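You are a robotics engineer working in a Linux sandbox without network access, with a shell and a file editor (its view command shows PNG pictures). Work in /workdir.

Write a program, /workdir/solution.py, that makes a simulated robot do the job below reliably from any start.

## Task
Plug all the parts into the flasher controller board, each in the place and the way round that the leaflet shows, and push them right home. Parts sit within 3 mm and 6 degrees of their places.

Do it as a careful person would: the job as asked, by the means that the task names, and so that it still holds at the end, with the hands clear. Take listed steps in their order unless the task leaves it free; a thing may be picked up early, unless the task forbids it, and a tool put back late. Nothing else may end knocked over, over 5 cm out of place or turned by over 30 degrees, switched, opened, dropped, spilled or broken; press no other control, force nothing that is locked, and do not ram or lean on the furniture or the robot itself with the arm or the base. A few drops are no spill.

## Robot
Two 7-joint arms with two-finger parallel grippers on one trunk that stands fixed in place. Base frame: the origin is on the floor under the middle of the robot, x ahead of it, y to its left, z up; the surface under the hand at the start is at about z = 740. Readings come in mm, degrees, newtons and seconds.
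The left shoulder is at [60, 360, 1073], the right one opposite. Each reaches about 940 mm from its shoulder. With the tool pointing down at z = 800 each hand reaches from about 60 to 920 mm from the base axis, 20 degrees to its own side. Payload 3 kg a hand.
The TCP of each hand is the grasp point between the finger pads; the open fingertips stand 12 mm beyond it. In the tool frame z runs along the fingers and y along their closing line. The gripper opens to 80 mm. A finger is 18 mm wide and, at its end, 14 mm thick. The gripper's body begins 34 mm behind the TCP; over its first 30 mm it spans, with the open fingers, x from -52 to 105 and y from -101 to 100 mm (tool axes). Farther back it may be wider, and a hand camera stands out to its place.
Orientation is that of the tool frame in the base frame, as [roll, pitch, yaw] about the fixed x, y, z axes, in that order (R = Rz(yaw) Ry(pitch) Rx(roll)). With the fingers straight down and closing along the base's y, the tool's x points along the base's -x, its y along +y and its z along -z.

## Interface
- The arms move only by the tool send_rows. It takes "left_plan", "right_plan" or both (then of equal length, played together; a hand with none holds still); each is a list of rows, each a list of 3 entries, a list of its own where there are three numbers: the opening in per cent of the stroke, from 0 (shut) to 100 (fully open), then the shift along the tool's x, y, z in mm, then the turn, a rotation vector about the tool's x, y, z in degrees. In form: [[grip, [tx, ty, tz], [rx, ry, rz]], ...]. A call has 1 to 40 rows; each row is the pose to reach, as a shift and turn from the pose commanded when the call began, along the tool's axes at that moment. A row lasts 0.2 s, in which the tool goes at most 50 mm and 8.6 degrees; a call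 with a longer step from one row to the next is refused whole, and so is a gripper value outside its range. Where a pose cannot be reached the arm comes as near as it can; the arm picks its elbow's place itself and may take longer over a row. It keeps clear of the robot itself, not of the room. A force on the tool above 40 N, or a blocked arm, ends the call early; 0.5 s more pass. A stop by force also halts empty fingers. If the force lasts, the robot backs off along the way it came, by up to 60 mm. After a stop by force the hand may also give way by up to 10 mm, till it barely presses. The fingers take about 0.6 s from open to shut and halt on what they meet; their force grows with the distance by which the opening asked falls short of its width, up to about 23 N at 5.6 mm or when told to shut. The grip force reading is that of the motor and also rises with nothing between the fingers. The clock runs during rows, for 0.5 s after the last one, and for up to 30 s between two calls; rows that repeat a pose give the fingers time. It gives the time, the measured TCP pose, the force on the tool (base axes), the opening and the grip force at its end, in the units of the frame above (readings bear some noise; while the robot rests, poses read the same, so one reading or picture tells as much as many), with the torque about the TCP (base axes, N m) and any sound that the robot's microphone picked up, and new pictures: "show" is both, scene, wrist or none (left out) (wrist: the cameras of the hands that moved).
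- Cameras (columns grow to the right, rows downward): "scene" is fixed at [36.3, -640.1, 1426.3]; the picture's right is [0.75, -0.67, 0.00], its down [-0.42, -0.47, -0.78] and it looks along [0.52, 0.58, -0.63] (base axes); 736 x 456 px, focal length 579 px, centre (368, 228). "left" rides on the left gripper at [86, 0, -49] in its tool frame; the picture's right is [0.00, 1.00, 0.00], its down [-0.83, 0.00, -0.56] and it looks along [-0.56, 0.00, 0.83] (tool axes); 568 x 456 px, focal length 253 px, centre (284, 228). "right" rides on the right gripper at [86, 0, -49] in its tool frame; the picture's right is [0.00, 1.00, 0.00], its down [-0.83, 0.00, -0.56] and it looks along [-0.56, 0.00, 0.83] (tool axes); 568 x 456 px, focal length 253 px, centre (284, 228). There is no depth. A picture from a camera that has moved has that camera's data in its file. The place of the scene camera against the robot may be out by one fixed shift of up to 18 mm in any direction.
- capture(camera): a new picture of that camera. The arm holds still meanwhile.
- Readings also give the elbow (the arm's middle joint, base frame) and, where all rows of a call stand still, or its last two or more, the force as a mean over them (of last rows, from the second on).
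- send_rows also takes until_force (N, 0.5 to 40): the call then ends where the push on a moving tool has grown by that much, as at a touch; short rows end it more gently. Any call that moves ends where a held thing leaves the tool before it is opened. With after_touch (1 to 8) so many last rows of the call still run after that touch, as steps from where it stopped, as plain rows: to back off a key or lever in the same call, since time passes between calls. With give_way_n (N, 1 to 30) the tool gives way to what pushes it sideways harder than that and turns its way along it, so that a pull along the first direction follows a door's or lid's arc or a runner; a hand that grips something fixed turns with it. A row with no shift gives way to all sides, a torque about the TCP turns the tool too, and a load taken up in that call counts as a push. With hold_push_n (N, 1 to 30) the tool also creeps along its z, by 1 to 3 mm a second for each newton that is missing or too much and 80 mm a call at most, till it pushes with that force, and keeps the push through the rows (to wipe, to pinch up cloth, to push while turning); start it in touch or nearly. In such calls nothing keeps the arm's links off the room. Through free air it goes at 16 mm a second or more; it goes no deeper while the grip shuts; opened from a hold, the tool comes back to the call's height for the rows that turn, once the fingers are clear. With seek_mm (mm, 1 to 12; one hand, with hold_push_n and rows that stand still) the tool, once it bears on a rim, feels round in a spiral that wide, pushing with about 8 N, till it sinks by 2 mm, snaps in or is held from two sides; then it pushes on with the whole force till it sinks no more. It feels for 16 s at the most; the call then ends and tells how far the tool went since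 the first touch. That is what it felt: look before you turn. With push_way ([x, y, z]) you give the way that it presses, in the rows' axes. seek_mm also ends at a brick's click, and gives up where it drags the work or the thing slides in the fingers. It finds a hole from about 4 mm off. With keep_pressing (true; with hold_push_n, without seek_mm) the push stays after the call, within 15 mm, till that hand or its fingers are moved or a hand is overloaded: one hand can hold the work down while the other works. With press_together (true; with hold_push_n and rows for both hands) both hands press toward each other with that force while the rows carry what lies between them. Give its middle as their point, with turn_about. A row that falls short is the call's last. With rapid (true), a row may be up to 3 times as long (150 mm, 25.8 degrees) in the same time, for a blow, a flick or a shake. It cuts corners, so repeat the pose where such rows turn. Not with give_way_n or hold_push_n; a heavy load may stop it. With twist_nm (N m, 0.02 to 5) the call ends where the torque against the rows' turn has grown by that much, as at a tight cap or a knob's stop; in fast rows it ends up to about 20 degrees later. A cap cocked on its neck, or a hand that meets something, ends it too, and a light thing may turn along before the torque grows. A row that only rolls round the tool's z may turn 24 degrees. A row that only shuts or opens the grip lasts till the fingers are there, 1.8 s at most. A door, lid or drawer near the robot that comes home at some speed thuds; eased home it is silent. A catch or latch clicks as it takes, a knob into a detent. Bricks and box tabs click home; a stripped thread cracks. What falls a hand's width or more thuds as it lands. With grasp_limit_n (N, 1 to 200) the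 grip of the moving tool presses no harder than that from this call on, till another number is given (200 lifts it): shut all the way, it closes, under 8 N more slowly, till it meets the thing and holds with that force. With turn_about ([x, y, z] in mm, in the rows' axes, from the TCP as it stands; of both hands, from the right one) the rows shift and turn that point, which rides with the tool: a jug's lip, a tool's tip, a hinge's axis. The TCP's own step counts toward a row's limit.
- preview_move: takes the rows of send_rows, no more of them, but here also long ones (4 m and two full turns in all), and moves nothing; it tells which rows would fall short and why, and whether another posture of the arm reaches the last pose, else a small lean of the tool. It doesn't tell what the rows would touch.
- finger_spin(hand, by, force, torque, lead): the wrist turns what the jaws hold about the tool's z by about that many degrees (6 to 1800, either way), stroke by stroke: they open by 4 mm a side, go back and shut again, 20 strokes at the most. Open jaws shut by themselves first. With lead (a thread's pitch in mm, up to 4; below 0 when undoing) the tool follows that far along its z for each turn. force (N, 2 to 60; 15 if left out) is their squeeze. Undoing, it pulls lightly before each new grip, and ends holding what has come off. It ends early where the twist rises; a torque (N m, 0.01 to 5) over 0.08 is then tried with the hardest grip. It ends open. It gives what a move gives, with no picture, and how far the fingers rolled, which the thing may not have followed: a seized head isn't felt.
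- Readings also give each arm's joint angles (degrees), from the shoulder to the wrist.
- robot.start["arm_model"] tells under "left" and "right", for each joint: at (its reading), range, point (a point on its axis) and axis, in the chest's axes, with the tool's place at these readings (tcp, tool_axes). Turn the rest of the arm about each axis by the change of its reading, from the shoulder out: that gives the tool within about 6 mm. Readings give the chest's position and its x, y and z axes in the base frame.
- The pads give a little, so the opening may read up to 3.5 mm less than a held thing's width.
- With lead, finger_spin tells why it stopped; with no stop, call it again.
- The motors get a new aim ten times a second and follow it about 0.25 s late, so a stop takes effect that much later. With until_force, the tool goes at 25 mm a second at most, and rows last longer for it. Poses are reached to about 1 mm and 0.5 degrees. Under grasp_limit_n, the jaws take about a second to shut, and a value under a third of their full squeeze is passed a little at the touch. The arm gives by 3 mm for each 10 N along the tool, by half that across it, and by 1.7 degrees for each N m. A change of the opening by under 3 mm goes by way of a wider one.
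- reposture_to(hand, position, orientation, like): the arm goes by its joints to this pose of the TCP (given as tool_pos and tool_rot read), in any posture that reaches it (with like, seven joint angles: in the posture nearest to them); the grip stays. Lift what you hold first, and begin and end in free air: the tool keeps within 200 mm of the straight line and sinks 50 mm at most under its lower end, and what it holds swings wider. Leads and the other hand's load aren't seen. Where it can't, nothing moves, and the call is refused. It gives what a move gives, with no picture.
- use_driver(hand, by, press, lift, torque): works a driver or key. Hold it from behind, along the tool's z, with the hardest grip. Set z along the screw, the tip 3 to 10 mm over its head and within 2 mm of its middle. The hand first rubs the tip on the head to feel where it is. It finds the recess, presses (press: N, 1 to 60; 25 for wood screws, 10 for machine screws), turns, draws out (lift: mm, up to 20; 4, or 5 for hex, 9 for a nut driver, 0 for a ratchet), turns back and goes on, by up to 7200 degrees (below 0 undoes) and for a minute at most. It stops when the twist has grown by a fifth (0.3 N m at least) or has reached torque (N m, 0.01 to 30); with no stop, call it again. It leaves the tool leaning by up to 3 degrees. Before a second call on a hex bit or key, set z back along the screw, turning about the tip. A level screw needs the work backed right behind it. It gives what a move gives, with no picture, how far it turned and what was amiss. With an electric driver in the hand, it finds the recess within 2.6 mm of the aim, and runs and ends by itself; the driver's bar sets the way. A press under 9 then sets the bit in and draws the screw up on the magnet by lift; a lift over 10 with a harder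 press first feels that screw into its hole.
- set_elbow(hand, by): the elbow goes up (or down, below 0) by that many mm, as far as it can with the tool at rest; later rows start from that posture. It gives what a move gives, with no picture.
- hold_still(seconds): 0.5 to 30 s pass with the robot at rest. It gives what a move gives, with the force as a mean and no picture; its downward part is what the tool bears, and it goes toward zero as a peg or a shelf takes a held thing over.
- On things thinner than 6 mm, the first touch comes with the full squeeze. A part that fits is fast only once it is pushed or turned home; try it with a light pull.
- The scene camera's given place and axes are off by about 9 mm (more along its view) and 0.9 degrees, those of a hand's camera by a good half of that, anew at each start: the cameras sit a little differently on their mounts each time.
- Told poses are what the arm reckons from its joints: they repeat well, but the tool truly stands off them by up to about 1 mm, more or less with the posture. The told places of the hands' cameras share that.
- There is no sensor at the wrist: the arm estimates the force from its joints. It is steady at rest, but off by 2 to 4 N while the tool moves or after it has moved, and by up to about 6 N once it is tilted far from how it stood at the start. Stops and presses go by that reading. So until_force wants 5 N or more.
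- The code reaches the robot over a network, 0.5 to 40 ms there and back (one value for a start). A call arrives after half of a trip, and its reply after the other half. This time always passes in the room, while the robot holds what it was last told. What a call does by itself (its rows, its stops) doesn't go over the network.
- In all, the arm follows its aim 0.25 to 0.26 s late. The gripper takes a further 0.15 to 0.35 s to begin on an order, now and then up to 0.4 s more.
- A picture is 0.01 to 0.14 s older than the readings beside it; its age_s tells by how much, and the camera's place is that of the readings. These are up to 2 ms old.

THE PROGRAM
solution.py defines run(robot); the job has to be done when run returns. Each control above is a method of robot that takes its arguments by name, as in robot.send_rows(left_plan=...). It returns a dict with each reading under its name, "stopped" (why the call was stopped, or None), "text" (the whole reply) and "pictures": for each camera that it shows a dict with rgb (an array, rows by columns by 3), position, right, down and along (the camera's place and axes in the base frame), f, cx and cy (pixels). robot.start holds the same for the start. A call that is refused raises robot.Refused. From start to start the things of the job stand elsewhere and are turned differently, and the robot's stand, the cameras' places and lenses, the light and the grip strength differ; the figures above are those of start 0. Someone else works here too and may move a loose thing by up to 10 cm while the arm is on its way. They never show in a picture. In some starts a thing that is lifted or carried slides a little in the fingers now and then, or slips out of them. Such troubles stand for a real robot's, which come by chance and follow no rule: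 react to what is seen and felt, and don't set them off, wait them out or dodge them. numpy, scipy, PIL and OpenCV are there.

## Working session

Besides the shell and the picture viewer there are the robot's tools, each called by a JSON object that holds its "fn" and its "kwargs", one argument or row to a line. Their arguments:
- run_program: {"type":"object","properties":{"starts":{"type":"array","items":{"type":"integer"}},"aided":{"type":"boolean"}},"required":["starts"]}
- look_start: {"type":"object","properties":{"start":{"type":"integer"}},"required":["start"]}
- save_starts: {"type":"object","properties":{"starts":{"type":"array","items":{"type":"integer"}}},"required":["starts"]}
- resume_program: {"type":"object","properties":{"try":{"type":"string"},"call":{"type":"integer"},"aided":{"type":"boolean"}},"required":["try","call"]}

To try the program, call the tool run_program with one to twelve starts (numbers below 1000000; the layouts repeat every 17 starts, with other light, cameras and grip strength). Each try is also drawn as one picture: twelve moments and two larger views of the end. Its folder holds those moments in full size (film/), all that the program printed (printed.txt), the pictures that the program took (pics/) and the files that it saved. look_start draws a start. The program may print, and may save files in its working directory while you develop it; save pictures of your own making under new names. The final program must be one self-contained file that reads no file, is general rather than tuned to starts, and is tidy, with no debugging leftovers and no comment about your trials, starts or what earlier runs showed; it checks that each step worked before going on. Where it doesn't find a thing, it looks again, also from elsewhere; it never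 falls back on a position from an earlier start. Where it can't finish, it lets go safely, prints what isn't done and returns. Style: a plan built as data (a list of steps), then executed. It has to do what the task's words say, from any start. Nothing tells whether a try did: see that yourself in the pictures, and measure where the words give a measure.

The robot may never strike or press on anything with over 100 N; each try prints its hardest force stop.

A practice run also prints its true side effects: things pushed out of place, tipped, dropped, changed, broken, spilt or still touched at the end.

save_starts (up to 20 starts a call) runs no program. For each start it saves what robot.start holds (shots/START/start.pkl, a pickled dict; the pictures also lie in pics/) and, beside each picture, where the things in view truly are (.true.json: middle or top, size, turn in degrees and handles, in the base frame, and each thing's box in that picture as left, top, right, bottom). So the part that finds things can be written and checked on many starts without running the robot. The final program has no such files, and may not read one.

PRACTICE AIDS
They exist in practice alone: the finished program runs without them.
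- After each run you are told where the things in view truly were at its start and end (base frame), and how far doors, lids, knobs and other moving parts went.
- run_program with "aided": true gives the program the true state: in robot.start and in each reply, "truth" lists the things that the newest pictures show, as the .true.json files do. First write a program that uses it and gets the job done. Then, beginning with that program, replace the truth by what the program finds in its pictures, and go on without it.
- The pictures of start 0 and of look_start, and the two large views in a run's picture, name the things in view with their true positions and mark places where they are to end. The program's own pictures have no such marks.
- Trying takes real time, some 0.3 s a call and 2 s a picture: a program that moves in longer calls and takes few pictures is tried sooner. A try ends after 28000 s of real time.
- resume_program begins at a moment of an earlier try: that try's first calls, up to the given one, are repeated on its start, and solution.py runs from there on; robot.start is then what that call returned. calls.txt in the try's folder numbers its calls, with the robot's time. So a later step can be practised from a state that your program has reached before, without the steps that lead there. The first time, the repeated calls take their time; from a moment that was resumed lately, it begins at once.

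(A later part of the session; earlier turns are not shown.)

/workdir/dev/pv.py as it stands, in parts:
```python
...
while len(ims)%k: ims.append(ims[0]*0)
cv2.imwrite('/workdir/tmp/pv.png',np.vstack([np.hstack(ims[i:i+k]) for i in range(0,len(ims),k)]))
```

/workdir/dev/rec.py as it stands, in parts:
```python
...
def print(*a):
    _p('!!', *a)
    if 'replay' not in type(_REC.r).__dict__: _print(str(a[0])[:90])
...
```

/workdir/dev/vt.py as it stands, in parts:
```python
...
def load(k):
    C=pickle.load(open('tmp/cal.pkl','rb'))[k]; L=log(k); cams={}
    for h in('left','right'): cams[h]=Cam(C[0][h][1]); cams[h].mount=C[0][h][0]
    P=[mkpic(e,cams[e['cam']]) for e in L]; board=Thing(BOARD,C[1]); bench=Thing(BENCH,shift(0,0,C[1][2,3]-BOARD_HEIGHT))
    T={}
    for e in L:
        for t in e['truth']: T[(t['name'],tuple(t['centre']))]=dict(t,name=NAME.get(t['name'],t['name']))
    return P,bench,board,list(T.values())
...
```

{"fn": "run_program", "kwargs": {
  "starts": [5100,5101,5102,5103,5104,5105,5106,5107,5108,5109,5110,5111]
}}

```text
start 5100: the program ran to its end; ended at 627 s after 325 calls; force stops 0; side effects: none; picture: runs/024_start5100/film.png
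truly, at the start (base frame, mm): relay middle [655.0, 32.0, 758.0], turned -9.0 degrees; red fuse middle [629.0, 158.0, 742.0], turned -106.0 degrees; green terminal plug middle [438.0, 79.0, 751.0], turned 8.0 degrees; relay middle [650.0, 120.0, 758.0], turned -25.0 degrees; yellow fuse middle [409.0, -195.0, 742.0], turned 132.0 degrees; green terminal plug middle [660.0, -4.0, 751.0], turned -106.0 degrees; relay middle [341.0, -45.0, 758.0], turned 172.0 degrees; blue fuse middle [410.0, -74.0, 742.0], turned -133.0 degrees; green terminal plug middle [637.0, -299.0, 751.0], turned 164.0 degrees; orange terminal plug middle [417.0, -383.0, 751.0], turned 106.0 degrees; timer card middle [573.0, -306.0, 769.0], turned -87.0 degrees; buzzer middle [415.0, -147.0, 752.0], turned -47.0 degrees; black knob middle [410.0, 41.0, 749.0], turned -94.0 degrees; parts holder middle [531.0, -285.0, 748.0], turned -87.0 degrees; parts holder middle [533.0, 132.0, 748.0], turned -90.0 degrees; leaflet middle [829.0, -45.0, 873.0], turned -91.0 degrees
truly, at the end (base frame, mm): relay middle [535.0, 10.0, 786.0], turned -90.0 degrees; red fuse middle [493.0, 10.0, 779.0], turned 90.0 degrees; green terminal plug middle [577.0, -32.0, 779.0], turned -90.0 degrees; relay middle [535.0, -32.0, 786.0], turned -90.0 degrees; yellow fuse middle [493.0, -32.0, 779.0], turned 90.0 degrees; green terminal plug middle [577.0, 10.0, 780.0], turned -90.0 degrees; relay middle [535.0, -74.0, 786.0], turned -90.0 degrees; blue fuse middle [493.0, -74.0, 779.0], turned 90.0 degrees; green terminal plug middle [577.0, -74.0, 780.0], turned -90.0 degrees; orange terminal plug middle [577.0, -168.0, 779.0], turned -90.0 degrees; timer card middle [535.0, -142.0, 789.0], turned -90.0 degrees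; buzzer middle [495.0, -120.0, 780.0], turned -89.0 degrees; black knob middle [495.0, -172.0, 783.0], turned -88.0 degrees; parts holder middle [531.0, -285.0, 748.0], turned -87.0 degrees; parts holder middle [533.0, 132.0, 748.0], turned -90.0 degrees; leaflet middle [829.0, -45.0, 873.0], turned -91.0 degrees
green plug into LAMP 1: the right arm was held up: stopped in row 1 (right hand): the held thing left the tool; the commanded pose is now the measured one
All the parts are plugged in.

start 5101: the program ran to its end; ended at 690 s after 356 calls; force stops 0; side effects: none; picture: runs/024_start5101/film.png
truly, at the start (base frame, mm): relay middle [536.0, 144.0, 758.0], turned 13.0 degrees; red fuse middle [815.0, 203.0, 742.0], turned -3.0 degrees; green terminal plug middle [518.0, 274.0, 751.0], turned -13.0 degrees; relay middle [782.0, -22.0, 758.0], turned -133.0 degrees; yellow fuse middle [686.0, -141.0, 742.0], turned -167.0 degrees; green terminal plug middle [769.0, 185.0, 751.0], turned -62.0 degrees; relay middle [564.0, -295.0, 758.0], turned -110.0 degrees; blue fuse middle [838.0, 84.0, 742.0], turned -100.0 degrees; green terminal plug middle [832.0, -60.0, 751.0], turned 100.0 degrees; orange terminal plug middle [667.0, -230.0, 760.0], turned 95.0 degrees; timer card middle [709.0, -226.0, 769.0], turned -85.0 degrees; buzzer middle [489.0, 8.0, 752.0], turned 72.0 degrees; black knob middle [786.0, -193.0, 749.0], turned -72.0 degrees; parts holder middle [683.0, 232.0, 748.0], turned -90.0 degrees; blue lead middle [523.0, -462.0, 742.0]; yellow lead middle [623.0, -463.0, 742.0]
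truly, at the end (base frame, mm): relay middle [685.0, 110.0, 786.0], turned -90.0 degrees; red fuse middle [643.0, 110.0, 779.0], turned 90.0 degrees; green terminal plug middle [727.0, 26.0, 779.0], turned -90.0 degrees; relay middle [685.0, 68.0, 786.0], turned -91.0 degrees; yellow fuse middle [643.0, 68.0, 779.0], turned 90.0 degrees; green terminal plug middle [727.0, 110.0, 779.0], turned -90.0 degrees; relay middle [685.0, 26.0, 786.0], turned -90.0 degrees; blue fuse middle [643.0, 26.0, 779.0], turned 90.0 degrees; green terminal plug middle [727.0, 68.0, 779.0], turned -90.0 degrees; orange terminal plug middle [727.0, -68.0, 779.0], turned -90.0 degrees; timer card middle [685.0, -42.0, 789.0], turned -90.0 degrees; buzzer middle [645.0, -20.0, 779.0], turned 89.0 degrees; black knob middle [645.0, -72.0, 783.0], turned -68.0 degrees; parts holder middle [683.0, 232.0, 748.0], turned -90.0 degrees; blue lead middle [523.0, -462.0, 742.0]; yellow lead middle [623.0, -463.0, 742.0]
All the parts are plugged in.

start 5102: the program ran to its end; ended at 1474 s after 859 calls; force stops 0; side effects: fc fuse blue on the floor; picture: runs/024_start5102/film.png
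truly, at the start (base frame, mm): relay middle [673.0, 92.0, 758.0], turned -74.0 degrees; red fuse middle [490.0, 374.0, 742.0], turned 179.0 degrees; green terminal plug middle [425.0, 281.0, 751.0], turned -39.0 degrees; relay middle [422.0, 44.0, 758.0], turned -85.0 degrees; yellow fuse middle [352.0, 8.0, 742.0], turned 38.0 degrees; green terminal plug middle [647.0, 216.0, 751.0], turned -79.0 degrees; relay middle [343.0, 137.0, 758.0], turned -111.0 degrees; blue fuse middle [649.0, 404.0, 742.0], turned 63.0 degrees; green terminal plug middle [568.0, -15.0, 751.0], turned -80.0 degrees; orange terminal plug middle [649.0, -193.0, 751.0], turned 3.0 degrees; timer card middle [575.0, -122.0, 769.0], turned -90.0 degrees; buzzer middle [643.0, 145.0, 752.0], turned -156.0 degrees; black knob middle [647.0, -28.0, 749.0], turned -58.0 degrees; parts holder middle [532.0, 316.0, 748.0], turned -87.0 degrees; parts holder middle [534.0, -99.0, 748.0], turned -90.0 degrees; yellow lead middle [473.0, -363.0, 742.0]
truly, at the end (base frame, mm): relay middle [535.0, 210.0, 786.0], turned -90.0 degrees; red fuse middle [493.0, 210.0, 779.0], turned 90.0 degrees; green terminal plug middle [577.0, 126.0, 779.0], turned -90.0 degrees; relay middle [535.0, 168.0, 786.0], turned -90.0 degrees; yellow fuse middle [493.0, 168.0, 779.0], turned 90.0 degrees; green terminal plug middle [577.0, 210.0, 779.0], turned -90.0 degrees; relay middle [535.0, 126.0, 786.0], turned -90.0 degrees; green terminal plug middle [577.0, 168.0, 779.0], turned -89.0 degrees; orange terminal plug middle [577.0, 32.0, 779.0], turned -90.0 degrees; timer card middle [535.0, 58.0, 789.0], turned -90.0 degrees; buzzer middle [495.0, 80.0, 780.0], turned -91.0 degrees; black knob middle [495.0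, 28.0, 783.0], turned -55.0 degrees; parts holder middle [532.0, 316.0, 748.0], turned -87.0 degrees; parts holder middle [533.0, -99.0, 748.0], turned -90.0 degrees; yellow lead middle [473.0, -363.0, 742.0]
buzzer into BUZZER: the left arm was held up: stopped in row 12 (left hand): the held thing left the tool; the commanded pose is now the measured one
buzzer into BUZZER: the left arm was held up: stopped in row 8 (left hand): the held thing left the tool; the commanded pose is now the measured one
blue fuse into FUSE 3: the left arm was held up: stopped in row 23 (left hand): the held thing left the tool; the commanded pose is now the measured one
blue fuse into FUSE 3: the part is nowhere to be seen
blue fuse into FUSE 3: the part is nowhere to be seen
blue fuse into FUSE 3: the part is nowhere to be seen
blue fuse into FUSE 3: the part is nowhere to be seen
Not done: blue fuse into FUSE 3

start 5103: the program ran to its end; ended at 685 s after 344 calls; force stops 1, the hardest at 40 N; side effects: none; picture: runs/024_start5103/film.png
truly, at the start (base frame, mm): relay middle [572.0, 68.0, 748.0], turned 83.0 degrees; red fuse middle [836.0, -46.0, 742.0], turned -16.0 degrees; green terminal plug middle [486.0, 126.0, 751.0], turned 90.0 degrees; relay middle [894.0, 117.0, 758.0], turned -12.0 degrees; yellow fuse middle [808.0, -92.0, 742.0], turned -81.0 degrees; green terminal plug middle [568.0, -24.0, 751.0], turned 160.0 degrees; relay middle [552.0, -80.0, 758.0], turned -96.0 degrees; blue fuse middle [554.0, -134.0, 742.0], turned 62.0 degrees; green terminal plug middle [799.0, -342.0, 751.0], turned 98.0 degrees; orange terminal plug middle [706.0, -408.0, 751.0], turned 75.0 degrees; timer card middle [715.0, -303.0, 769.0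], turned -86.0 degrees; buzzer middle [621.0, -409.0, 752.0], turned -123.0 degrees; black knob middle [498.0, -395.0, 749.0], turned -122.0 degrees; parts holder middle [672.0, -283.0, 748.0], turned -86.0 degrees; yellow lead middle [623.0, -563.0, 742.0]; blue lead middle [523.0, -563.0, 742.0]
truly, at the end (base frame, mm): relay middle [685.0, -32.0, 786.0], turned -90.0 degrees; red fuse middle [643.0, 10.0, 779.0], turned 90.0 degrees; green terminal plug middle [727.0, -32.0, 779.0], turned -90.0 degrees; relay middle [685.0, -74.0, 786.0], turned -91.0 degrees; yellow fuse middle [643.0, -32.0, 779.0], turned 90.0 degrees; green terminal plug middle [727.0, 10.0, 779.0], turned -90.0 degrees; relay middle [685.0, 10.0, 786.0], turned -90.0 degrees; blue fuse middle [643.0, -74.0, 779.0], turned 90.0 degrees; green terminal plug middle [727.0, -74.0, 779.0], turned -90.0 degrees; orange terminal plug middle [727.0, -168.0, 779.0], turned -90.0 degrees; timer card middle [685.0, -142.0, 789.0], turned -90.0 degrees; buzzer middle [645.0, -120.0, 780.0], turned -89.0 degrees; black knob middle [645.0, -172.0, 783.0], turned -117.0 degrees; parts holder middle [672.0, -283.0, 748.0], turned -86.0 degrees; yellow lead middle [623.0, -563.0, 742.0]; blue lead middle [523.0, -563.0, 742.0]
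yellow fuse into FUSE 2: the fingers shut to 0.0 mm
yellow fuse into FUSE 2: it isn't where it was
All the parts are plugged in.

start 5104: the program ran to its end; ended at 598 s after 310 calls; force stops 1, the hardest at 40 N; side effects: none; picture: runs/024_start5104/film.png
truly, at the start (base frame, mm): relay middle [736.0, 175.0, 758.0], turned 56.0 degrees; red fuse middle [420.0, 192.0, 742.0], turned 5.0 degrees; green terminal plug middle [593.0, 362.0, 760.0], turned -89.0 degrees; relay middle [723.0, 357.0, 758.0], turned -176.0 degrees; yellow fuse middle [432.0, -52.0, 742.0], turned 60.0 degrees; green terminal plug middle [637.0, 317.0, 760.0], turned 1.0 degrees; relay middle [480.0, 137.0, 748.0], turned 91.0 degrees; blue fuse middle [454.0, 346.0, 742.0], turned 94.0 degrees; green terminal plug middle [717.0, -84.0, 751.0], turned -131.0 degrees; orange terminal plug middle [456.0, -118.0, 751.0], turned -170.0 degrees; timer card middle [656.0, -132.0, 769.0], turned -87.0 degrees; buzzer middle [715.0, 3.0, 752.0], turned 162.0 degrees; black knob middle [405.0, 77.0, 749.0], turned 93.0 degrees; parts holder middle [614.0, -111.0, 748.0], turned -87.0 degrees; parts holder middle [593.0, 339.0, 748.0], turned -89.0 degrees; yellow lead middle [523.0, -363.0, 742.0]
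truly, at the end (base frame, mm): relay middle [585.0, 210.0, 786.0], turned -91.0 degrees; red fuse middle [543.0, 210.0, 779.0], turned 90.0 degrees; green terminal plug middle [627.0, 168.0, 779.0], turned -90.0 degrees; relay middle [585.0, 126.0, 786.0], turned -90.0 degrees; yellow fuse middle [543.0, 168.0, 779.0], turned 90.0 degrees; green terminal plug middle [627.0, 210.0, 779.0], turned -90.0 degrees; relay middle [585.0, 168.0, 786.0], turned -90.0 degrees; blue fuse middle [543.0, 126.0, 779.0], turned 90.0 degrees; green terminal plug middle [627.0, 126.0, 779.0], turned -90.0 degrees; orange terminal plug middle [627.0, 32.0, 779.0], turned -90.0 degrees; timer card middle [585.0, 58.0, 789.0], turned -90.0 degrees; buzzer middle [545.0, 80.0, 780.0], turned 92.0 degrees; black knob middle [545.0, 28.0, 783.0], turned 91.0 degrees; parts holder middle [614.0, -111.0, 748.0], turned -87.0 degrees; parts holder middle [593.0, 339.0, 748.0], turned -89.0 degrees; yellow lead middle [523.0, -363.0, 742.0]
yellow fuse into FUSE 2: it isn't where it was
All the parts are plugged in.

start 5105: the program ran to its end; ended at 623 s after 316 calls; force stops 0; side effects: none; picture: runs/024_start5105/film.png
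truly, at the start (base frame, mm): relay middle [464.0, 98.0, 758.0], turned 25.0 degrees; red fuse middle [405.0, 89.0, 742.0], turned 163.0 degrees; green terminal plug middle [745.0, 285.0, 751.0], turned -47.0 degrees; relay middle [675.0, 166.0, 758.0], turned 171.0 degrees; yellow fuse middle [581.0, -128.0, 742.0], turned 72.0 degrees; green terminal plug middle [728.0, 47.0, 751.0], turned -81.0 degrees; relay middle [422.0, 30.0, 758.0], turned -52.0 degrees; blue fuse middle [419.0, 276.0, 742.0], turned 124.0 degrees; green terminal plug middle [712.0, -56.0, 751.0], turned 31.0 degrees; orange terminal plug middle [682.0, -223.0, 751.0], turned 84.0 degrees; timer card middle [625.0, -215.0, 769.0], turned -90.0 degrees; buzzer middle [423.0, -85.0, 752.0], turned 89.0 degrees; black knob middle [636.0, -310.0, 749.0], turned 18.0 degrees; parts holder middle [583.0, 232.0, 748.0], turned -90.0 degrees; parts holder middle [583.0, -192.0, 748.0], turned -90.0 degrees; blue lead middle [423.0, -463.0, 742.0]
truly, at the end (base frame, mm): relay middle [585.0, 68.0, 786.0], turned -90.0 degrees; red fuse middle [543.0, 110.0, 779.0], turned 90.0 degrees; green terminal plug middle [627.0, 26.0, 779.0], turned -90.0 degrees; relay middle [585.0, 110.0, 786.0], turned -90.0 degrees; yellow fuse middle [543.0, 68.0, 779.0], turned 90.0 degrees; green terminal plug middle [627.0, 110.0, 779.0], turned -90.0 degrees; relay middle [585.0, 26.0, 786.0], turned -91.0 degrees; blue fuse middle [543.0, 26.0, 780.0], turned 90.0 degrees; green terminal plug middle [627.0, 68.0, 779.0], turned -90.0 degrees; orange terminal plug middle [627.0, -68.0, 779.0], turned -90.0 degrees; timer card middle [585.0, -42.0, 789.0], turned -90.0 degrees; buzzer middle [545.0, -20.0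, 780.0], turned 89.0 degrees; black knob middle [545.0, -72.0, 783.0], turned 21.0 degrees; parts holder middle [583.0, 232.0, 748.0], turned -90.0 degrees; parts holder middle [583.0, -192.0, 748.0], turned -90.0 degrees; blue lead middle [423.0, -463.0, 742.0]
knob into RATE: it isn't where it was
All the parts are plugged in.

start 5106: the program ran to its end; ended at 701 s after 351 calls; force stops 0; side effects: none; picture: runs/024_start5106/film.png
truly, at the start (base frame, mm): relay middle [383.0, 105.0, 758.0], turned -31.0 degrees; red fuse middle [637.0, 237.0, 742.0], turned -79.0 degrees; green terminal plug middle [375.0, 303.0, 751.0], turned -158.0 degrees; relay middle [669.0, 184.0, 758.0], turned 143.0 degrees; yellow fuse middle [535.0, -193.0, 742.0], turned 16.0 degrees; green terminal plug middle [551.0, 262.0, 751.0], turned 139.0 degrees; relay middle [667.0, 75.0, 758.0], turned -17.0 degrees; blue fuse middle [405.0, 57.0, 742.0], turned 85.0 degrees; green terminal plug middle [430.0, -24.0, 751.0], turned 95.0 degrees; orange terminal plug middle [664.0, -204.0, 751.0], turned -124.0 degrees; timer card middle [575.0, -115.0, 769.0], turned -90.0 degrees; buzzer middle [664.0, 22.0, 752.0], turned -10.0 degrees; black knob middle [340.0, 60.0, 749.0], turned 4.0 degrees; parts holder middle [533.0, -92.0, 748.0], turned -90.0 degrees; parts holder middle [533.0, 332.0, 748.0], turned -90.0 degrees; yellow lead middle [473.0, -363.0, 742.0]
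truly, at the end (base frame, mm): relay middle [535.0, 126.0, 786.0], turned -90.0 degrees; red fuse middle [493.0, 210.0, 779.0], turned 90.0 degrees; green terminal plug middle [577.0, 126.0, 780.0], turned -90.0 degrees; relay middle [535.0, 210.0, 786.0], turned -90.0 degrees; yellow fuse middle [493.0, 168.0, 780.0], turned 90.0 degrees; green terminal plug middle [577.0, 210.0, 780.0], turned -90.0 degrees; relay middle [535.0, 168.0, 786.0], turned -90.0 degrees; blue fuse middle [493.0, 126.0, 779.0], turned 90.0 degrees; green terminal plug middle [577.0, 168.0, 780.0], turned -90.0 degrees; orange terminal plug middle [577.0, 32.0, 780.0], turned -90.0 degrees; timer card middle [535.0, 58.0, 789.0], turned -90.0 degrees; buzzer middle [495.0, 80.0, 780.0], turned -92.0 degrees; black knob middle [495.0, 28.0, 783.0], turned 7.0 degrees; parts holder middle [533.0, -92.0, 748.0], turned -90.0 degrees; parts holder middle [533.0, 332.0, 748.0], turned -90.0 degrees; yellow lead middle [473.0, -363.0, 742.0]
All the parts are plugged in.

start 5107: the program ran to its end; ended at 752 s after 370 calls; force stops 0; side effects: none; picture: runs/024_start5107/film.png
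truly, at the start (base frame, mm): relay middle [599.0, -86.0, 758.0], turned -101.0 degrees; red fuse middle [563.0, 77.0, 742.0], turned -90.0 degrees; green terminal plug middle [625.0, 162.0, 748.0], turned -31.0 degrees; relay middle [843.0, 149.0, 758.0], turned -32.0 degrees; yellow fuse middle [595.0, -17.0, 742.0], turned 134.0 degrees; green terminal plug middle [782.0, 60.0, 751.0], turned 144.0 degrees; relay middle [592.0, -243.0, 758.0], turned -96.0 degrees; blue fuse middle [631.0, -186.0, 742.0], turned 145.0 degrees; green terminal plug middle [873.0, -323.0, 751.0], turned -8.0 degrees; orange terminal plug middle [705.0, -404.0, 751.0], turned -117.0 degrees; timer card middle [793.0, -333.0, 769.0], turned -92.0 degrees; buzzer middle [646.0, -244.0, 752.0], turned 61.0 degrees; black knob middle [820.0, -421.0, 749.0], turned -175.0 degrees; parts holder middle [733.0, 132.0, 748.0], turned -90.0 degrees; blue lead middle [573.0, -562.0, 742.0]; parts holder middle [752.0, -308.0, 748.0], turned -92.0 degrees
truly, at the end (base frame, mm): relay middle [735.0, 10.0, 786.0], turned -90.0 degrees; red fuse middle [693.0, 10.0, 779.0], turned 90.0 degrees; green terminal plug middle [777.0, -32.0, 779.0], turned -90.0 degrees; relay middle [735.0, -32.0, 786.0], turned -90.0 degrees; yellow fuse middle [693.0, -32.0, 779.0], turned 90.0 degrees; green terminal plug middle [777.0, 10.0, 779.0], turned -90.0 degrees; relay middle [735.0, -74.0, 786.0], turned -90.0 degrees; blue fuse middle [693.0, -74.0, 779.0], turned 90.0 degrees; green terminal plug middle [777.0, -74.0, 779.0], turned -90.0 degrees; orange terminal plug middle [777.0, -168.0, 779.0], turned -91.0 degrees; timer card middle [735.0, -142.0, 789.0], turned -90.0 degrees; buzzer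 middle [695.0, -120.0, 780.0], turned 92.0 degrees; black knob middle [695.0, -172.0, 783.0], turned -89.0 degrees; parts holder middle [733.0, 132.0, 748.0], turned -90.0 degrees; blue lead middle [573.0, -562.0, 742.0]; parts holder middle [752.0, -308.0, 748.0], turned -92.0 degrees
blue fuse into FUSE 3: the fingers shut to 0.0 mm
blue fuse into FUSE 3: it isn't where it was
blue fuse into FUSE 3: it isn't where it was
All the parts are plugged in.

start 5108: the program ran to its end; ended at 1794 s after 1009 calls; force stops 0; side effects: none; picture: runs/024_start5108/film.png
truly, at the start (base frame, mm): relay middle [649.0, 250.0, 758.0], turned 135.0 degrees; red fuse middle [420.0, 247.0, 742.0], turned -31.0 degrees; green terminal plug middle [332.0, 335.0, 751.0], turned -109.0 degrees; relay middle [529.0, 395.0, 758.0], turned -42.0 degrees; yellow fuse middle [399.0, -108.0, 742.0], turned 130.0 degrees; green terminal plug middle [534.0, 260.0, 751.0], turned 179.0 degrees; relay middle [368.0, 201.0, 758.0], turned 8.0 degrees; blue fuse middle [655.0, 192.0, 742.0], turned -154.0 degrees; green terminal plug middle [674.0, -61.0, 751.0], turned -101.0 degrees; orange terminal plug middle [571.0, -159.0, 760.0], turned 98.0 degrees; timer card middle [612.0, -154.0, 769.0], turned -82.0 degrees; buzzer middle [421.0, 165.0, 752.0], turned 118.0 degrees; black knob middle [337.0, -16.0, 749.0], turned 175.0 degrees; parts holder middle [533.0, 332.0, 748.0], turned -90.0 degrees; parts holder middle [568.0, -137.0, 748.0], turned -82.0 degrees; leaflet middle [795.0, 179.0, 873.0], turned -93.0 degrees
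truly, at the end (base frame, mm): relay middle [535.0, 211.0, 786.0], turned -90.0 degrees; red fuse middle [493.0, 211.0, 779.0], turned 90.0 degrees; green terminal plug middle [577.0, 126.0, 779.0], turned -90.0 degrees; relay middle [535.0, 126.0, 786.0], turned -90.0 degrees; yellow fuse middle [493.0, 168.0, 779.0], turned 90.0 degrees; green terminal plug middle [577.0, 210.0, 779.0], turned -90.0 degrees; relay middle [535.0, 168.0, 786.0], turned -90.0 degrees; blue fuse middle [374.0, 126.0, 750.0], turned -45.0 degrees; green terminal plug middle [577.0, 168.0, 779.0], turned -90.0 degrees; orange terminal plug middle [577.0, 32.0, 780.0], turned -90.0 degrees; timer card middle [535.0, 58.0, 789.0], turned -90.0 degrees; buzzer middle [495.0, 80.0, 780.0], turned 90.0 degrees; black knob middle [495.0, 28.0, 783.0], turned 178.0 degrees; parts holder middle [533.0, 332.0, 748.0], turned -90.0 degrees; parts holder middle [568.0, -137.0, 748.0], turned -82.0 degrees; leaflet middle [813.0, 177.0, 873.0], turned -91.0 degrees
blue fuse into FUSE 3: the fingers shut to 4.1 mm
blue fuse into FUSE 3: it isn't where it was
blue fuse into FUSE 3: it takes too many moves
blue fuse into FUSE 3: the part is nowhere to be seen
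blue fuse into FUSE 3: the part is nowhere to be seen
blue fuse into FUSE 3: the part is nowhere to be seen
red fuse into FUSE 1: the right arm was held up: stopped in row 22 (right hand): the held thing left the tool; the commanded pose is now the measured one
Not done: blue fuse into FUSE 3

start 5109: the program ran to its end; ended at 684 s after 335 calls; force stops 0; side effects: none; picture: runs/024_start5109/film.png
truly, at the start (base frame, mm): relay middle [485.0, 197.0, 758.0], turned -66.0 degrees; red fuse middle [439.0, 166.0, 742.0], turned 13.0 degrees; green terminal plug middle [570.0, 374.0, 751.0], turned 85.0 degrees; relay middle [524.0, 111.0, 758.0], turned 176.0 degrees; yellow fuse middle [499.0, -79.0, 742.0], turned -53.0 degrees; green terminal plug middle [717.0, 228.0, 748.0], turned -84.0 degrees; relay middle [452.0, -13.0, 758.0], turned -66.0 degrees; blue fuse middle [437.0, 226.0, 742.0], turned -36.0 degrees; green terminal plug middle [755.0, -133.0, 751.0], turned 86.0 degrees; orange terminal plug middle [709.0, -235.0, 751.0], turned -127.0 degrees; timer card middle [675.0, -165.0, 769.0], turned -90.0 degrees; buzzer middle [814.0, -19.0, 752.0], turned 104.0 degrees; black knob middle [753.0, 154.0, 749.0], turned -125.0 degrees; parts holder middle [683.0, 319.0, 748.0], turned -91.0 degrees; parts holder middle [633.0, -142.0, 748.0], turned -90.0 degrees; yellow lead middle [573.0, -413.0, 742.0]
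truly, at the end (base frame, mm): relay middle [635.0, 118.0, 786.0], turned -90.0 degrees; red fuse middle [593.0, 160.0, 779.0], turned 90.0 degrees; green terminal plug middle [677.0, 76.0, 779.0], turned -90.0 degrees; relay middle [635.0, 160.0, 786.0], turned -91.0 degrees; yellow fuse middle [593.0, 118.0, 779.0], turned 90.0 degrees; green terminal plug middle [677.0, 160.0, 780.0], turned -88.0 degrees; relay middle [635.0, 76.0, 786.0], turned -90.0 degrees; blue fuse middle [593.0, 76.0, 779.0], turned 90.0 degrees; green terminal plug middle [677.0, 118.0, 779.0], turned -90.0 degrees; orange terminal plug middle [677.0, -18.0, 779.0], turned -90.0 degrees; timer card middle [635.0, 8.0, 789.0], turned -90.0 degrees; buzzer middle [595.0, 30.0, 780.0], turned 90.0 degrees; black knob middle [595.0, -22.0, 783.0], turned -120.0 degrees; parts holder middle [683.0, 319.0, 748.0], turned -91.0 degrees; parts holder middle [633.0, -142.0, 748.0], turned -90.0 degrees; yellow lead middle [573.0, -413.0, 742.0]
orange plug into 12 V IN: it isn't where it was
All the parts are plugged in.

start 5110: the program ran to its end; ended at 668 s after 344 calls; force stops 0; side effects: none; picture: runs/024_start5110/film.png
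truly, at the start (base frame, mm): relay middle [520.0, -60.0, 758.0], turned 178.0 degrees; red fuse middle [773.0, -131.0, 742.0], turned 87.0 degrees; green terminal plug middle [447.0, 43.0, 751.0], turned -136.0 degrees; relay middle [545.0, 258.0, 758.0], turned 21.0 degrees; yellow fuse middle [398.0, -292.0, 742.0], turned 13.0 degrees; green terminal plug middle [679.0, 116.0, 747.0], turned -33.0 degrees; relay middle [472.0, -18.0, 758.0], turned 171.0 degrees; blue fuse middle [526.0, 121.0, 742.0], turned -67.0 degrees; green terminal plug middle [597.0, -173.0, 751.0], turned -77.0 degrees; orange terminal plug middle [674.0, -287.0, 760.0], turned 83.0 degrees; timer card middle [716.0, -293.0, 769.0], turned -97.0 degrees; buzzer middle [440.0, -203.0, 752.0], turned 22.0 degrees; black knob middle [530.0, -182.0, 749.0], turned 12.0 degrees; parts holder middle [677.0, -265.0, 748.0], turned -97.0 degrees; parts holder middle [633.0, 182.0, 748.0], turned -90.0 degrees; blue lead middle [473.0, -512.0, 742.0]
truly, at the end (base frame, mm): relay middle [635.0, 60.0, 786.0], turned -90.0 degrees; red fuse middle [593.0, 60.0, 779.0], turned 90.0 degrees; green terminal plug middle [677.0, -24.0, 779.0], turned -90.0 degrees; relay middle [635.0, -24.0, 786.0], turned -90.0 degrees; yellow fuse middle [593.0, 18.0, 779.0], turned 90.0 degrees; green terminal plug middle [677.0, 60.0, 780.0], turned -90.0 degrees; relay middle [635.0, 18.0, 786.0], turned -90.0 degrees; blue fuse middle [593.0, -24.0, 779.0], turned -90.0 degrees; green terminal plug middle [677.0, 18.0, 779.0], turned -91.0 degrees; orange terminal plug middle [677.0, -118.0, 780.0], turned -90.0 degrees; timer card middle [636.0, -92.0, 789.0], turned -90.0 degrees; buzzer middle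 [595.0, -70.0, 780.0], turned 93.0 degrees; black knob middle [595.0, -122.0, 783.0], turned 12.0 degrees; parts holder middle [677.0, -265.0, 748.0], turned -97.0 degrees; parts holder middle [633.0, 183.0, 748.0], turned -90.0 degrees; blue lead middle [473.0, -512.0, 742.0]
All the parts are plugged in.

start 5111: the program ran to its end; ended at 844 s after 425 calls; force stops 0; side effects: none; picture: runs/024_start5111/film.png
truly, at the start (base frame, mm): relay middle [521.0, 189.0, 758.0], turned 119.0 degrees; red fuse middle [839.0, 310.0, 742.0], turned 163.0 degrees; green terminal plug middle [777.0, 253.0, 747.0], turned -99.0 degrees; relay middle [540.0, 0.0, 758.0], turned 11.0 degrees; yellow fuse middle [805.0, -32.0, 742.0], turned -144.0 degrees; green terminal plug middle [832.0, 200.0, 751.0], turned -13.0 degrees; relay middle [775.0, -151.0, 758.0], turned 36.0 degrees; blue fuse middle [577.0, 167.0, 742.0], turned 79.0 degrees; green terminal plug middle [750.0, -280.0, 751.0], turned -89.0 degrees; orange terminal plug middle [705.0, -277.0, 751.0], turned 65.0 degrees; timer card middle [709.0, -204.0, 769.0], turned -95.0 degrees; buzzer middle [518.0, -126.0, 752.0], turned -86.0 degrees; black knob middle [789.0, -210.0, 749.0], turned 71.0 degrees; parts holder middle [683.0, 232.0, 748.0], turned -90.0 degrees; parts holder middle [669.0, -177.0, 748.0], turned -95.0 degrees; blue lead middle [523.0, -463.0, 742.0]
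truly, at the end (base frame, mm): relay middle [685.0, 68.0, 786.0], turned -90.0 degrees; red fuse middle [643.0, 110.0, 779.0], turned 90.0 degrees; green terminal plug middle [727.0, 68.0, 779.0], turned -90.0 degrees; relay middle [685.0, 110.0, 786.0], turned -90.0 degrees; yellow fuse middle [643.0, 68.0, 779.0], turned 90.0 degrees; green terminal plug middle [727.0, 110.0, 779.0], turned -90.0 degrees; relay middle [685.0, 26.0, 786.0], turned -90.0 degrees; blue fuse middle [643.0, 26.0, 779.0], turned 90.0 degrees; green terminal plug middle [727.0, 26.0, 779.0], turned -90.0 degrees; orange terminal plug middle [727.0, -68.0, 779.0], turned -90.0 degrees; timer card middle [685.0, -42.0, 789.0], turned -90.0 degrees; buzzer middle [645.0, -20.0, 780.0], turned -92.0 degrees; black knob middle [645.0, -72.0, 783.0], turned 70.0 degrees; parts holder middle [683.0, 232.0, 748.0], turned -90.0 degrees; parts holder middle [669.0, -177.0, 748.0], turned -95.0 degrees; blue lead middle [523.0, -463.0, 742.0]
green plug into LAMP 3: the right arm was held up: stopped in row 20 (right hand): the held thing left the tool; the commanded pose is now the measured one
All the parts are plugged in.
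```

```bash
cd /workdir; ls runs/024_start5108 runs/024_start5108/film; head -5 runs/024_start5108/calls.txt | cut -c1-300; wc -l runs/024_start5108/calls.txt; ls runs/024_start5108/pics | head -5; cat runs/024_start5108/pics/$(ls runs/024_start5108/pics | grep json | sed -n 10p)
```

```text
runs/024_start5108:
calls.txt
film
film.png
pics
printed.txt
solution.py

runs/024_start5108/film:
00_0s.png
01_81s.png
02_126s.png
03_203s.png
04_282s.png
05_432s.png
06_600s.png
07_880s.png
08_1029s.png
09_1267s.png
10_1485s.png
11_1794s.png
1 2.3 s reposture_to
2 2.3 s capture
3 4.2 s reposture_to
4 4.3 s capture
5 8.6 s reposture_to
1009 runs/024_start5108/calls.txt
000_left.json
000_left.png
000_right.json
000_right.png
000_scene.json
{"position": [424.7, 111.3, 987.6], "right": [0.0044, 1.0, -0.0024], "down": [0.9877, -0.004, 0.1562], "along": [0.1562, -0.003, -0.9877], "f": 252.8, "cx": 284.0, "cy": 228.0, "age_s": 0.045}
```

{"fn": "run_program", "kwargs": {
  "starts": [5108],
  "aided": true
}}

```text
start 5108: the program ran to its end; ended at 1803 s after 1004 calls; force stops 1, the hardest at 40 N; side effects: none; picture: runs/025_start5108/film.png
truly, at the start (base frame, mm): relay middle [649.0, 250.0, 758.0], turned 135.0 degrees; red fuse middle [420.0, 247.0, 742.0], turned -31.0 degrees; green terminal plug middle [332.0, 335.0, 751.0], turned -109.0 degrees; relay middle [529.0, 395.0, 758.0], turned -42.0 degrees; yellow fuse middle [399.0, -108.0, 742.0], turned 130.0 degrees; green terminal plug middle [534.0, 260.0, 751.0], turned 179.0 degrees; relay middle [368.0, 201.0, 758.0], turned 8.0 degrees; blue fuse middle [655.0, 192.0, 742.0], turned -154.0 degrees; green terminal plug middle [674.0, -61.0, 751.0], turned -101.0 degrees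; orange terminal plug middle [571.0, -159.0, 760.0], turned 98.0 degrees; timer card middle [612.0, -154.0, 769.0], turned -82.0 degrees; buzzer middle [421.0, 165.0, 752.0], turned 118.0 degrees; black knob middle [337.0, -16.0, 749.0], turned 175.0 degrees; parts holder middle [533.0, 332.0, 748.0], turned -90.0 degrees; parts holder middle [568.0, -137.0, 748.0], turned -82.0 degrees; leaflet middle [795.0, 179.0, 873.0], turned -93.0 degrees
truly, at the end (base frame, mm): relay middle [535.0, 210.0, 786.0], turned -90.0 degrees; red fuse middle [493.0, 210.0, 779.0], turned -90.0 degrees; green terminal plug middle [577.0, 126.0, 779.0], turned -90.0 degrees; relay middle [535.0, 126.0, 786.0], turned -90.0 degrees; yellow fuse middle [493.0, 168.0, 779.0], turned 90.0 degrees; green terminal plug middle [577.0, 210.0, 780.0], turned -90.0 degrees; relay middle [535.0, 168.0, 786.0], turned -90.0 degrees; blue fuse middle [377.0, 96.0, 750.0], turned -10.0 degrees; green terminal plug middle [577.0, 168.0, 779.0], turned -90.0 degrees; orange terminal plug middle [577.0, 32.0, 779.0], turned -91.0 degrees; timer card middle [535.0, 58.0, 789.0], turned -90.0 degrees; buzzer middle [495.0, 80.0, 780.0], turned 90.0 degrees; black knob middle [495.0, 28.0, 783.0], turned -179.0 degrees; parts holder middle [533.0, 332.0, 748.0], turned -90.0 degrees; parts holder middle [568.0, -137.0, 748.0], turned -82.0 degrees; leaflet middle [814.0, 177.0, 873.0], turned -91.0 degrees
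orange plug into 12 V IN: the right arm was held up: stopped in row 8 (right hand): the held thing left the tool; the commanded pose is now the measured one
orange plug into 12 V IN: the right arm was held up: stopped in row 18 (right hand): the held thing left the tool; the commanded pose is now the measured one
blue fuse into FUSE 3: the fingers shut to 4.4 mm
blue fuse into FUSE 3: it isn't where it was
blue fuse into FUSE 3: it isn't where it was
blue fuse into FUSE 3: the part is nowhere to be seen
blue fuse into FUSE 3: it isn't where it was
blue fuse into FUSE 3: the part is nowhere to be seen
blue fuse into FUSE 3: the left arm was held up: stopped in row 13 (left hand): the held thing left the tool; the commanded pose is now the measured one
blue fuse into FUSE 3: the part is nowhere to be seen
blue fuse into FUSE 3: the part is nowhere to be seen
red fuse into FUSE 1: the right arm was held up: stopped in row 17 (right hand): the held thing left the tool; the commanded pose is now the measured one
red fuse into FUSE 1: it isn't where it was
Not done: blue fuse into FUSE 3
```

```bash
cd /workdir; ls runs/025_start5108/pics | sed -n 1,12p; ls runs/025_start5108/pics | wc -l; cat > dev/tr.py <<'EOF'
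# tr.py RUN : camera places of the pictures, with call numbers
import sys,glob,json,numpy as np
run=sys.argv[1]; a,b=map(int,sys.argv[2:4])
calls=[l.split() for l in open(f'/workdir/runs/{run}/calls.txt')]
caps=[(int(c[0]),float(c[1])) for c in calls if c[3]=='capture']
fs=sorted((f for f in glob.glob(f'/workdir/runs/{run}/pics/*.json') if '/000_' not in f and 'true' not in f),key=lambda f:int(f.split('/')[-1].split('_')[0]))
for (n,t),f in zip(caps,fs):
    if a<=n<=b:
        j=json.load(open(f)); p,al=np.array(j['position']),np.array(j['along']); print(n,t,f.split('/')[-1],p.round(),al.round(2))
EOF
python3 dev/tr.py 024_start5108 250 460
```

```text
000_left.json
000_left.png
000_right.json
000_right.png
000_scene.json
000_scene.png
002_left.json
002_left.png
004_right.json
004_right.png
008_left.json
008_left.png
702
251 480.9 289_left.json [560. 218. 895.] [ 0.54 -0.15 -0.83]
253 484.9 291_left.json [639. 273. 904.] [ 0.08 -0.44 -0.9 ]
257 497.9 295_left.json [570. 146. 855.] [ 0.49  0.27 -0.83]
259 501.1 297_left.json [616. 108. 869.] [ 0.2   0.53 -0.83]
261 505.3 299_left.json [561. 204. 868.] [ 0.55 -0.1  -0.83]
268 523.7 307_left.json [434. 203. 855.] [-0.4  -0.4  -0.83]
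274 531.8 313_left.json [435. 203. 855.] [-0.4  -0.4  -0.82]
276 533.8 315_left.json [382. 228. 868.] [-0.04 -0.57 -0.82]
278 537.0 318_left.json [461. 149. 868.] [-0.56 -0.05 -0.83]
283 553.5 323_left.json [313.  82. 853.] [ 0.4   0.39 -0.83]
286 563.0 326_left.json [365.  57. 869.] [ 0.05  0.55 -0.83]
289 571.5 330_left.json [288. 136. 869.] [ 0.56  0.04 -0.83]
296 586.6 337_left.json [312. 186. 854.] [ 0.4  -0.39 -0.83]
302 594.7 343_left.json [313. 187. 854.] [ 0.39 -0.4  -0.83]
304 596.7 345_left.json [289. 132. 870.] [ 0.55 -0.05 -0.83]
306 599.9 348_left.json [367. 211. 868.] [ 0.04 -0.56 -0.83]
311 615.9 353_left.json [313. 188. 853.] [ 0.39 -0.41 -0.82]
313 617.9 355_left.json [287. 134. 869.] [ 0.56 -0.06 -0.82]
315 621.1 357_left.json [368. 211. 869.] [ 0.04 -0.56 -0.82]
322 633.8 365_left.json [313. 187. 854.] [ 0.39 -0.4  -0.83]
328 641.9 371_left.json [312. 188. 853.] [ 0.4  -0.4  -0.82]
330 643.9 373_left.json [288. 133. 868.] [ 0.56 -0.05 -0.82]
332 646.9 375_left.json [366. 213. 868.] [ 0.05 -0.57 -0.82]
337 663.1 380_left.json [306. 196. 829.] [ 0.53 -0.54 -0.65]
339 667.2 383_left.json [278. 134. 845.] [ 0.75 -0.06 -0.65]
341 670.4 385_left.json [366. 222. 846.] [ 0.06 -0.75 -0.66]
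349 686.1 393_left.json [373. 222. 828.] [ 0.   -0.76 -0.65]
355 694.2 399_left.json [375. 222. 830.] [-0.01 -0.76 -0.65]
357 696.1 401_left.json [313. 200. 844.] [ 0.48 -0.59 -0.65]
359 699.1 403_left.json [436. 198. 845.] [-0.49 -0.58 -0.65]
364 718.4 409_left.json [376. 212. 854.] [-0.   -0.57 -0.82]
366 720.4 411_left.json [319. 192. 868.] [ 0.36 -0.44 -0.82]
368 723.6 413_left.json [430. 191. 869.] [-0.37 -0.43 -0.82]
375 736.0 420_left.json [374. 212. 853.] [-0.   -0.57 -0.82]
381 744.1 426_left.json [373. 213. 853.] [-0.   -0.57 -0.82]
383 746.1 428_left.json [318. 193. 867.] [ 0.36 -0.44 -0.82]
385 749.1 430_left.json [429. 193. 867.] [-0.37 -0.44 -0.82]
390 760.6 436_left.json [373. 223. 830.] [ 0.01 -0.76 -0.65]
392 762.6 438_left.json [312. 200. 844.] [ 0.49 -0.58 -0.65]
394 765.8 440_left.json [434. 200. 845.] [-0.49 -0.58 -0.65]
402 778.2 448_left.json [374. 223. 830.] [-0.   -0.76 -0.65]
408 786.4 454_left.json [373. 224. 828.] [ 0.   -0.76 -0.65]
410 788.4 456_left.json [313. 199. 844.] [ 0.49 -0.58 -0.65]
412 791.6 459_left.json [436. 199. 845.] [-0.49 -0.58 -0.65]
417 807.6 464_left.json [373. 197. 874.] [ 0.   -0.33 -0.95]
419 809.8 466_left.json [325. 184. 884.] [ 0.26 -0.31 -0.91]
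421 813.0 468_left.json [423. 186. 884.] [-0.26 -0.32 -0.91]
429 827.0 476_left.json [324. 176. 874.] [ 0.23 -0.23 -0.94]
435 835.4 483_left.json [324. 176. 873.] [ 0.24 -0.25 -0.94]
437 837.6 485_left.json [298. 131. 884.] [ 0.4  -0.04 -0.91]
439 840.6 487_left.json [366. 201. 882.] [ 0.03 -0.41 -0.91]
444 856.4 492_left.json [324. 174. 874.] [ 0.24 -0.23 -0.94]
446 858.6 494_left.json [298. 132. 883.] [ 0.41 -0.03 -0.91]
448 861.6 496_left.json [366. 201. 884.] [ 0.04 -0.41 -0.91]
456 875.3 504_left.json [324. 175. 874.] [ 0.23 -0.24 -0.94]
```

```bash
cd /workdir; cat > dev/pw.py <<'EOF'
# pw.py RUN scale x0,y0,x1,y1 filenumbers... : crops of saved pictures
import sys,glob,cv2,numpy as np
run=sys.argv[1]; sc=float(sys.argv[2]); x0,y0,x1,y1=map(int,sys.argv[3].split(','))
ims=[]
for n in map(int,sys.argv[4:]):
    im=cv2.resize(cv2.imread(glob.glob(f'/workdir/runs/{run}/pics/{n:03d}_*.png')[0])[y0:y1,x0:x1],None,fx=sc,fy=sc,interpolation=cv2.INTER_CUBIC); cv2.putText(im,str(n),(4,14),0,0.5,(0,255,255),1); ims.append(im)
k=max(1,min(len(ims),int(1400//ims[0].shape[1])))
while len(ims)%k: ims.append(ims[0]*0)
cv2.imwrite('/workdir/tmp/pv.png',np.vstack([np.hstack(ims[i:i+k]) for i in range(0,len(ims),k)]))
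EOF
python3 dev/tr.py 024_start5108 215 250; python3 dev/pw.py 024_start5108 1.4 164,170,404,350 289 291 295 297 299 307 313 323 326 337 343 353 365 371 380 393
```

```text
218 422.9 253_left.json [336. 190. 864.] [ 0.54 -0.17 -0.82]
224 433.3 260_left.json [435. 142. 890.] [ 0.4  -0.4  -0.82]
230 444.0 266_left.json [433. 143. 889.] [ 0.41 -0.41 -0.81]
232 446.2 268_left.json [409.  88. 896.] [ 0.58 -0.05 -0.81]
236 455.4 273_left.json [719. 223. 874.] [-0.3  -0.15 -0.94]
246 471.3 283_left.json [718. 222. 872.] [-0.3  -0.15 -0.94]
249 479.2 286_left.json [625. 192. 940.] [ 0.16  0.   -0.99]
```

View /workdir/tmp/pv.png

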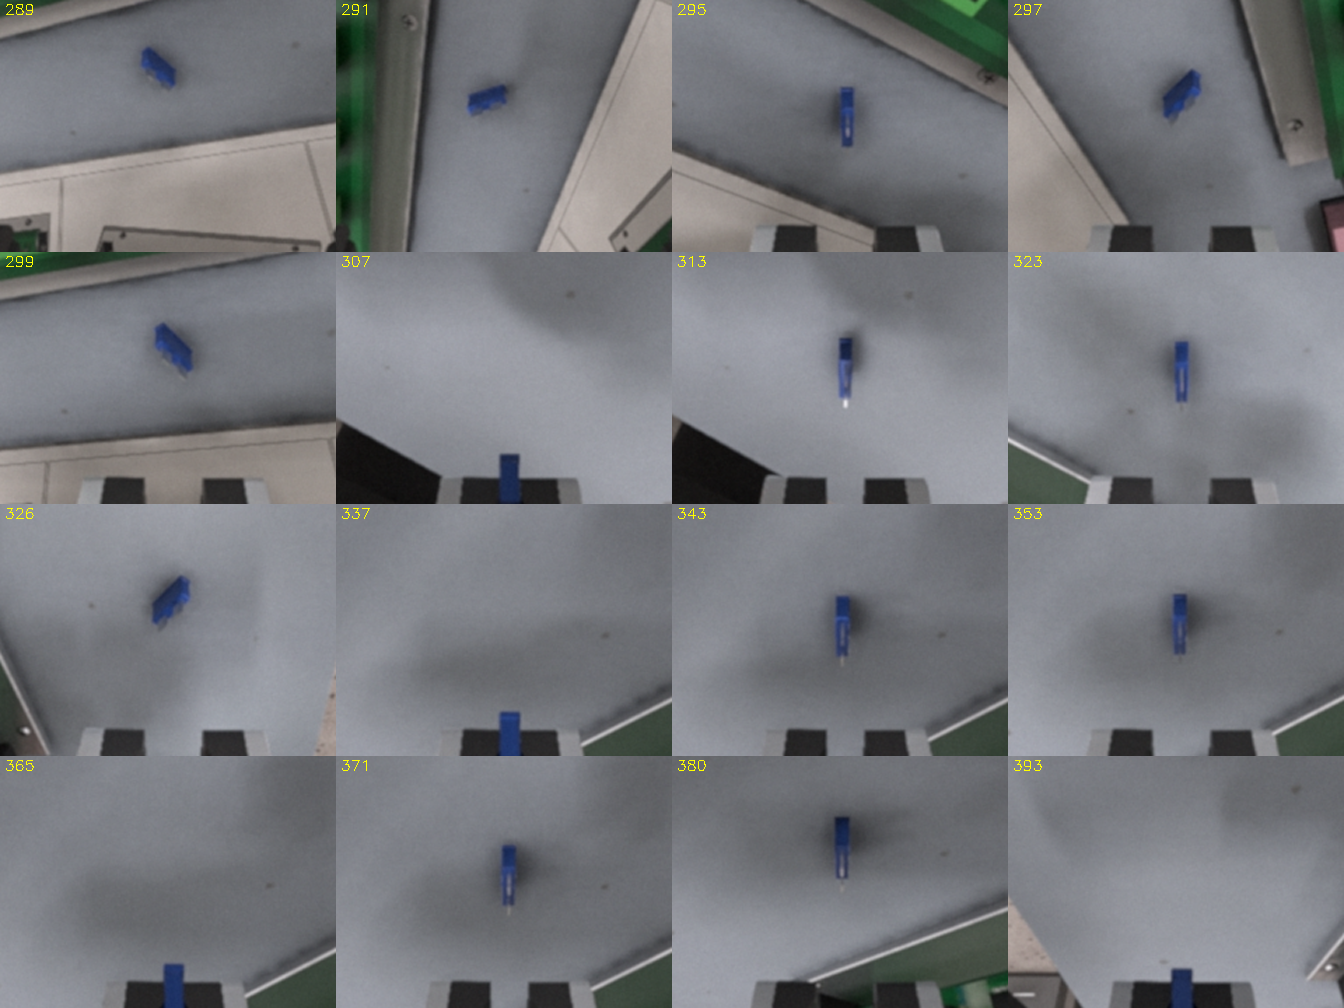

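```bash
cd /workdir; python3 dev/pw.py 024_start5108 0.8 0,0,568,456 273 283 286 289 291 299; cp tmp/pv.png tmp/pv1.png; python3 dev/tr.py 024_start5102 270 345; sed -n 280,310p runs/024_start5102/calls.txt | tr '\n' ';'
```

```text
271 522.1 309_left.json [348. 300. 818.] [ 0.24 -0.87 -0.44]
273 524.9 312_left.json [350. 301. 768.] [ 0.23 -0.87 -0.43]
276 528.3 315_left.json [399. 303. 818.] [-0.23 -0.87 -0.44]
278 531.3 317_left.json [400. 303. 768.] [-0.23 -0.87 -0.43]
283 540.0 322_left.json [288. 218. 865.] [ 0.56 -0.07 -0.83]
289 550.2 328_left.json [412. 101. 891.] [ 0.55 -0.15 -0.82]
295 561.3 335_left.json [411. 102. 891.] [ 0.55 -0.15 -0.82]
299 569.0 339_left.json [575. 441. 851.] [ 0.5  -0.26 -0.83]
309 591.0 350_left.json [648. 351. 940.] [ 0.15 -0.   -0.99]
311 592.7 352_left.json [583. 374. 895.] [ 0.55 -0.14 -0.82]
313 595.5 354_left.json [662. 431. 905.] [ 0.07 -0.44 -0.9 ]
315 598.6 356_left.json [502. 315. 940.] [ 0.16 -0.   -0.99]
317 600.4 358_left.json [436. 341. 895.] [ 0.54 -0.14 -0.83]
319 603.1 360_left.json [517. 395. 906.] [ 0.08 -0.43 -0.9 ]
323 611.0 364_right.json [504. -98. 940.] [ 0.16 -0.   -0.99]
325 612.8 366_right.json [ 439. -125.  896.] [ 0.54  0.15 -0.83]
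327 615.5 369_right.json [ 520. -179.  906.] [ 0.07  0.43 -0.9 ]
331 622.5 373_left.json [662. 450. 940.] [ 0.16 -0.   -0.99]
333 624.3 375_left.json [597. 474. 896.] [ 0.54 -0.14 -0.83]
335 627.0 377_left.json [678. 530. 904.] [ 0.08 -0.44 -0.9 ]
337 631.7 379_left.json [663. 230. 941.] [ 0.16  0.   -0.99]
339 634.6 381_left.json [598. 255. 895.] [ 0.54 -0.15 -0.83]
341 639.0 383_left.json [678. 310. 905.] [ 0.08 -0.44 -0.9 ]
343 643.6 385_left.json [502. 449. 942.] [ 0.16  0.01 -0.99]
345 645.3 387_left.json [438. 475. 896.] [ 0.54 -0.14 -0.83]
280 534.9 s send_rows;281 538.0 s reposture_to;282 540.0 s send_rows;283 540.0 s capture;284 540.9 s send_rows;285 545.8 s send_rows;286 547.1 s send_rows;287 548.5 s send_rows;288 550.2 s send_rows;289 550.2 s capture;290 551.9 s send_rows;291 555.3 s send_rows;292 558.6 s send_rows;293 559.9 s send_rows;294 561.2 s send_rows;295 561.3 s capture;296 565.0 s send_rows;297 566.9 s reposture_to;298 569.0 s send_rows;299 569.0 s capture;300 570.0 s send_rows;301 575.0 s send_rows;302 576.0 s send_rows;303 577.3 s send_rows;304 578.6 s send_rows;305 583.6 s send_rows;306 584.5 s send_rows;307 585.8 s send_rows;308 591.0 s send_rows;309 591.0 s capture;310 592.7 s send_rows;
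```

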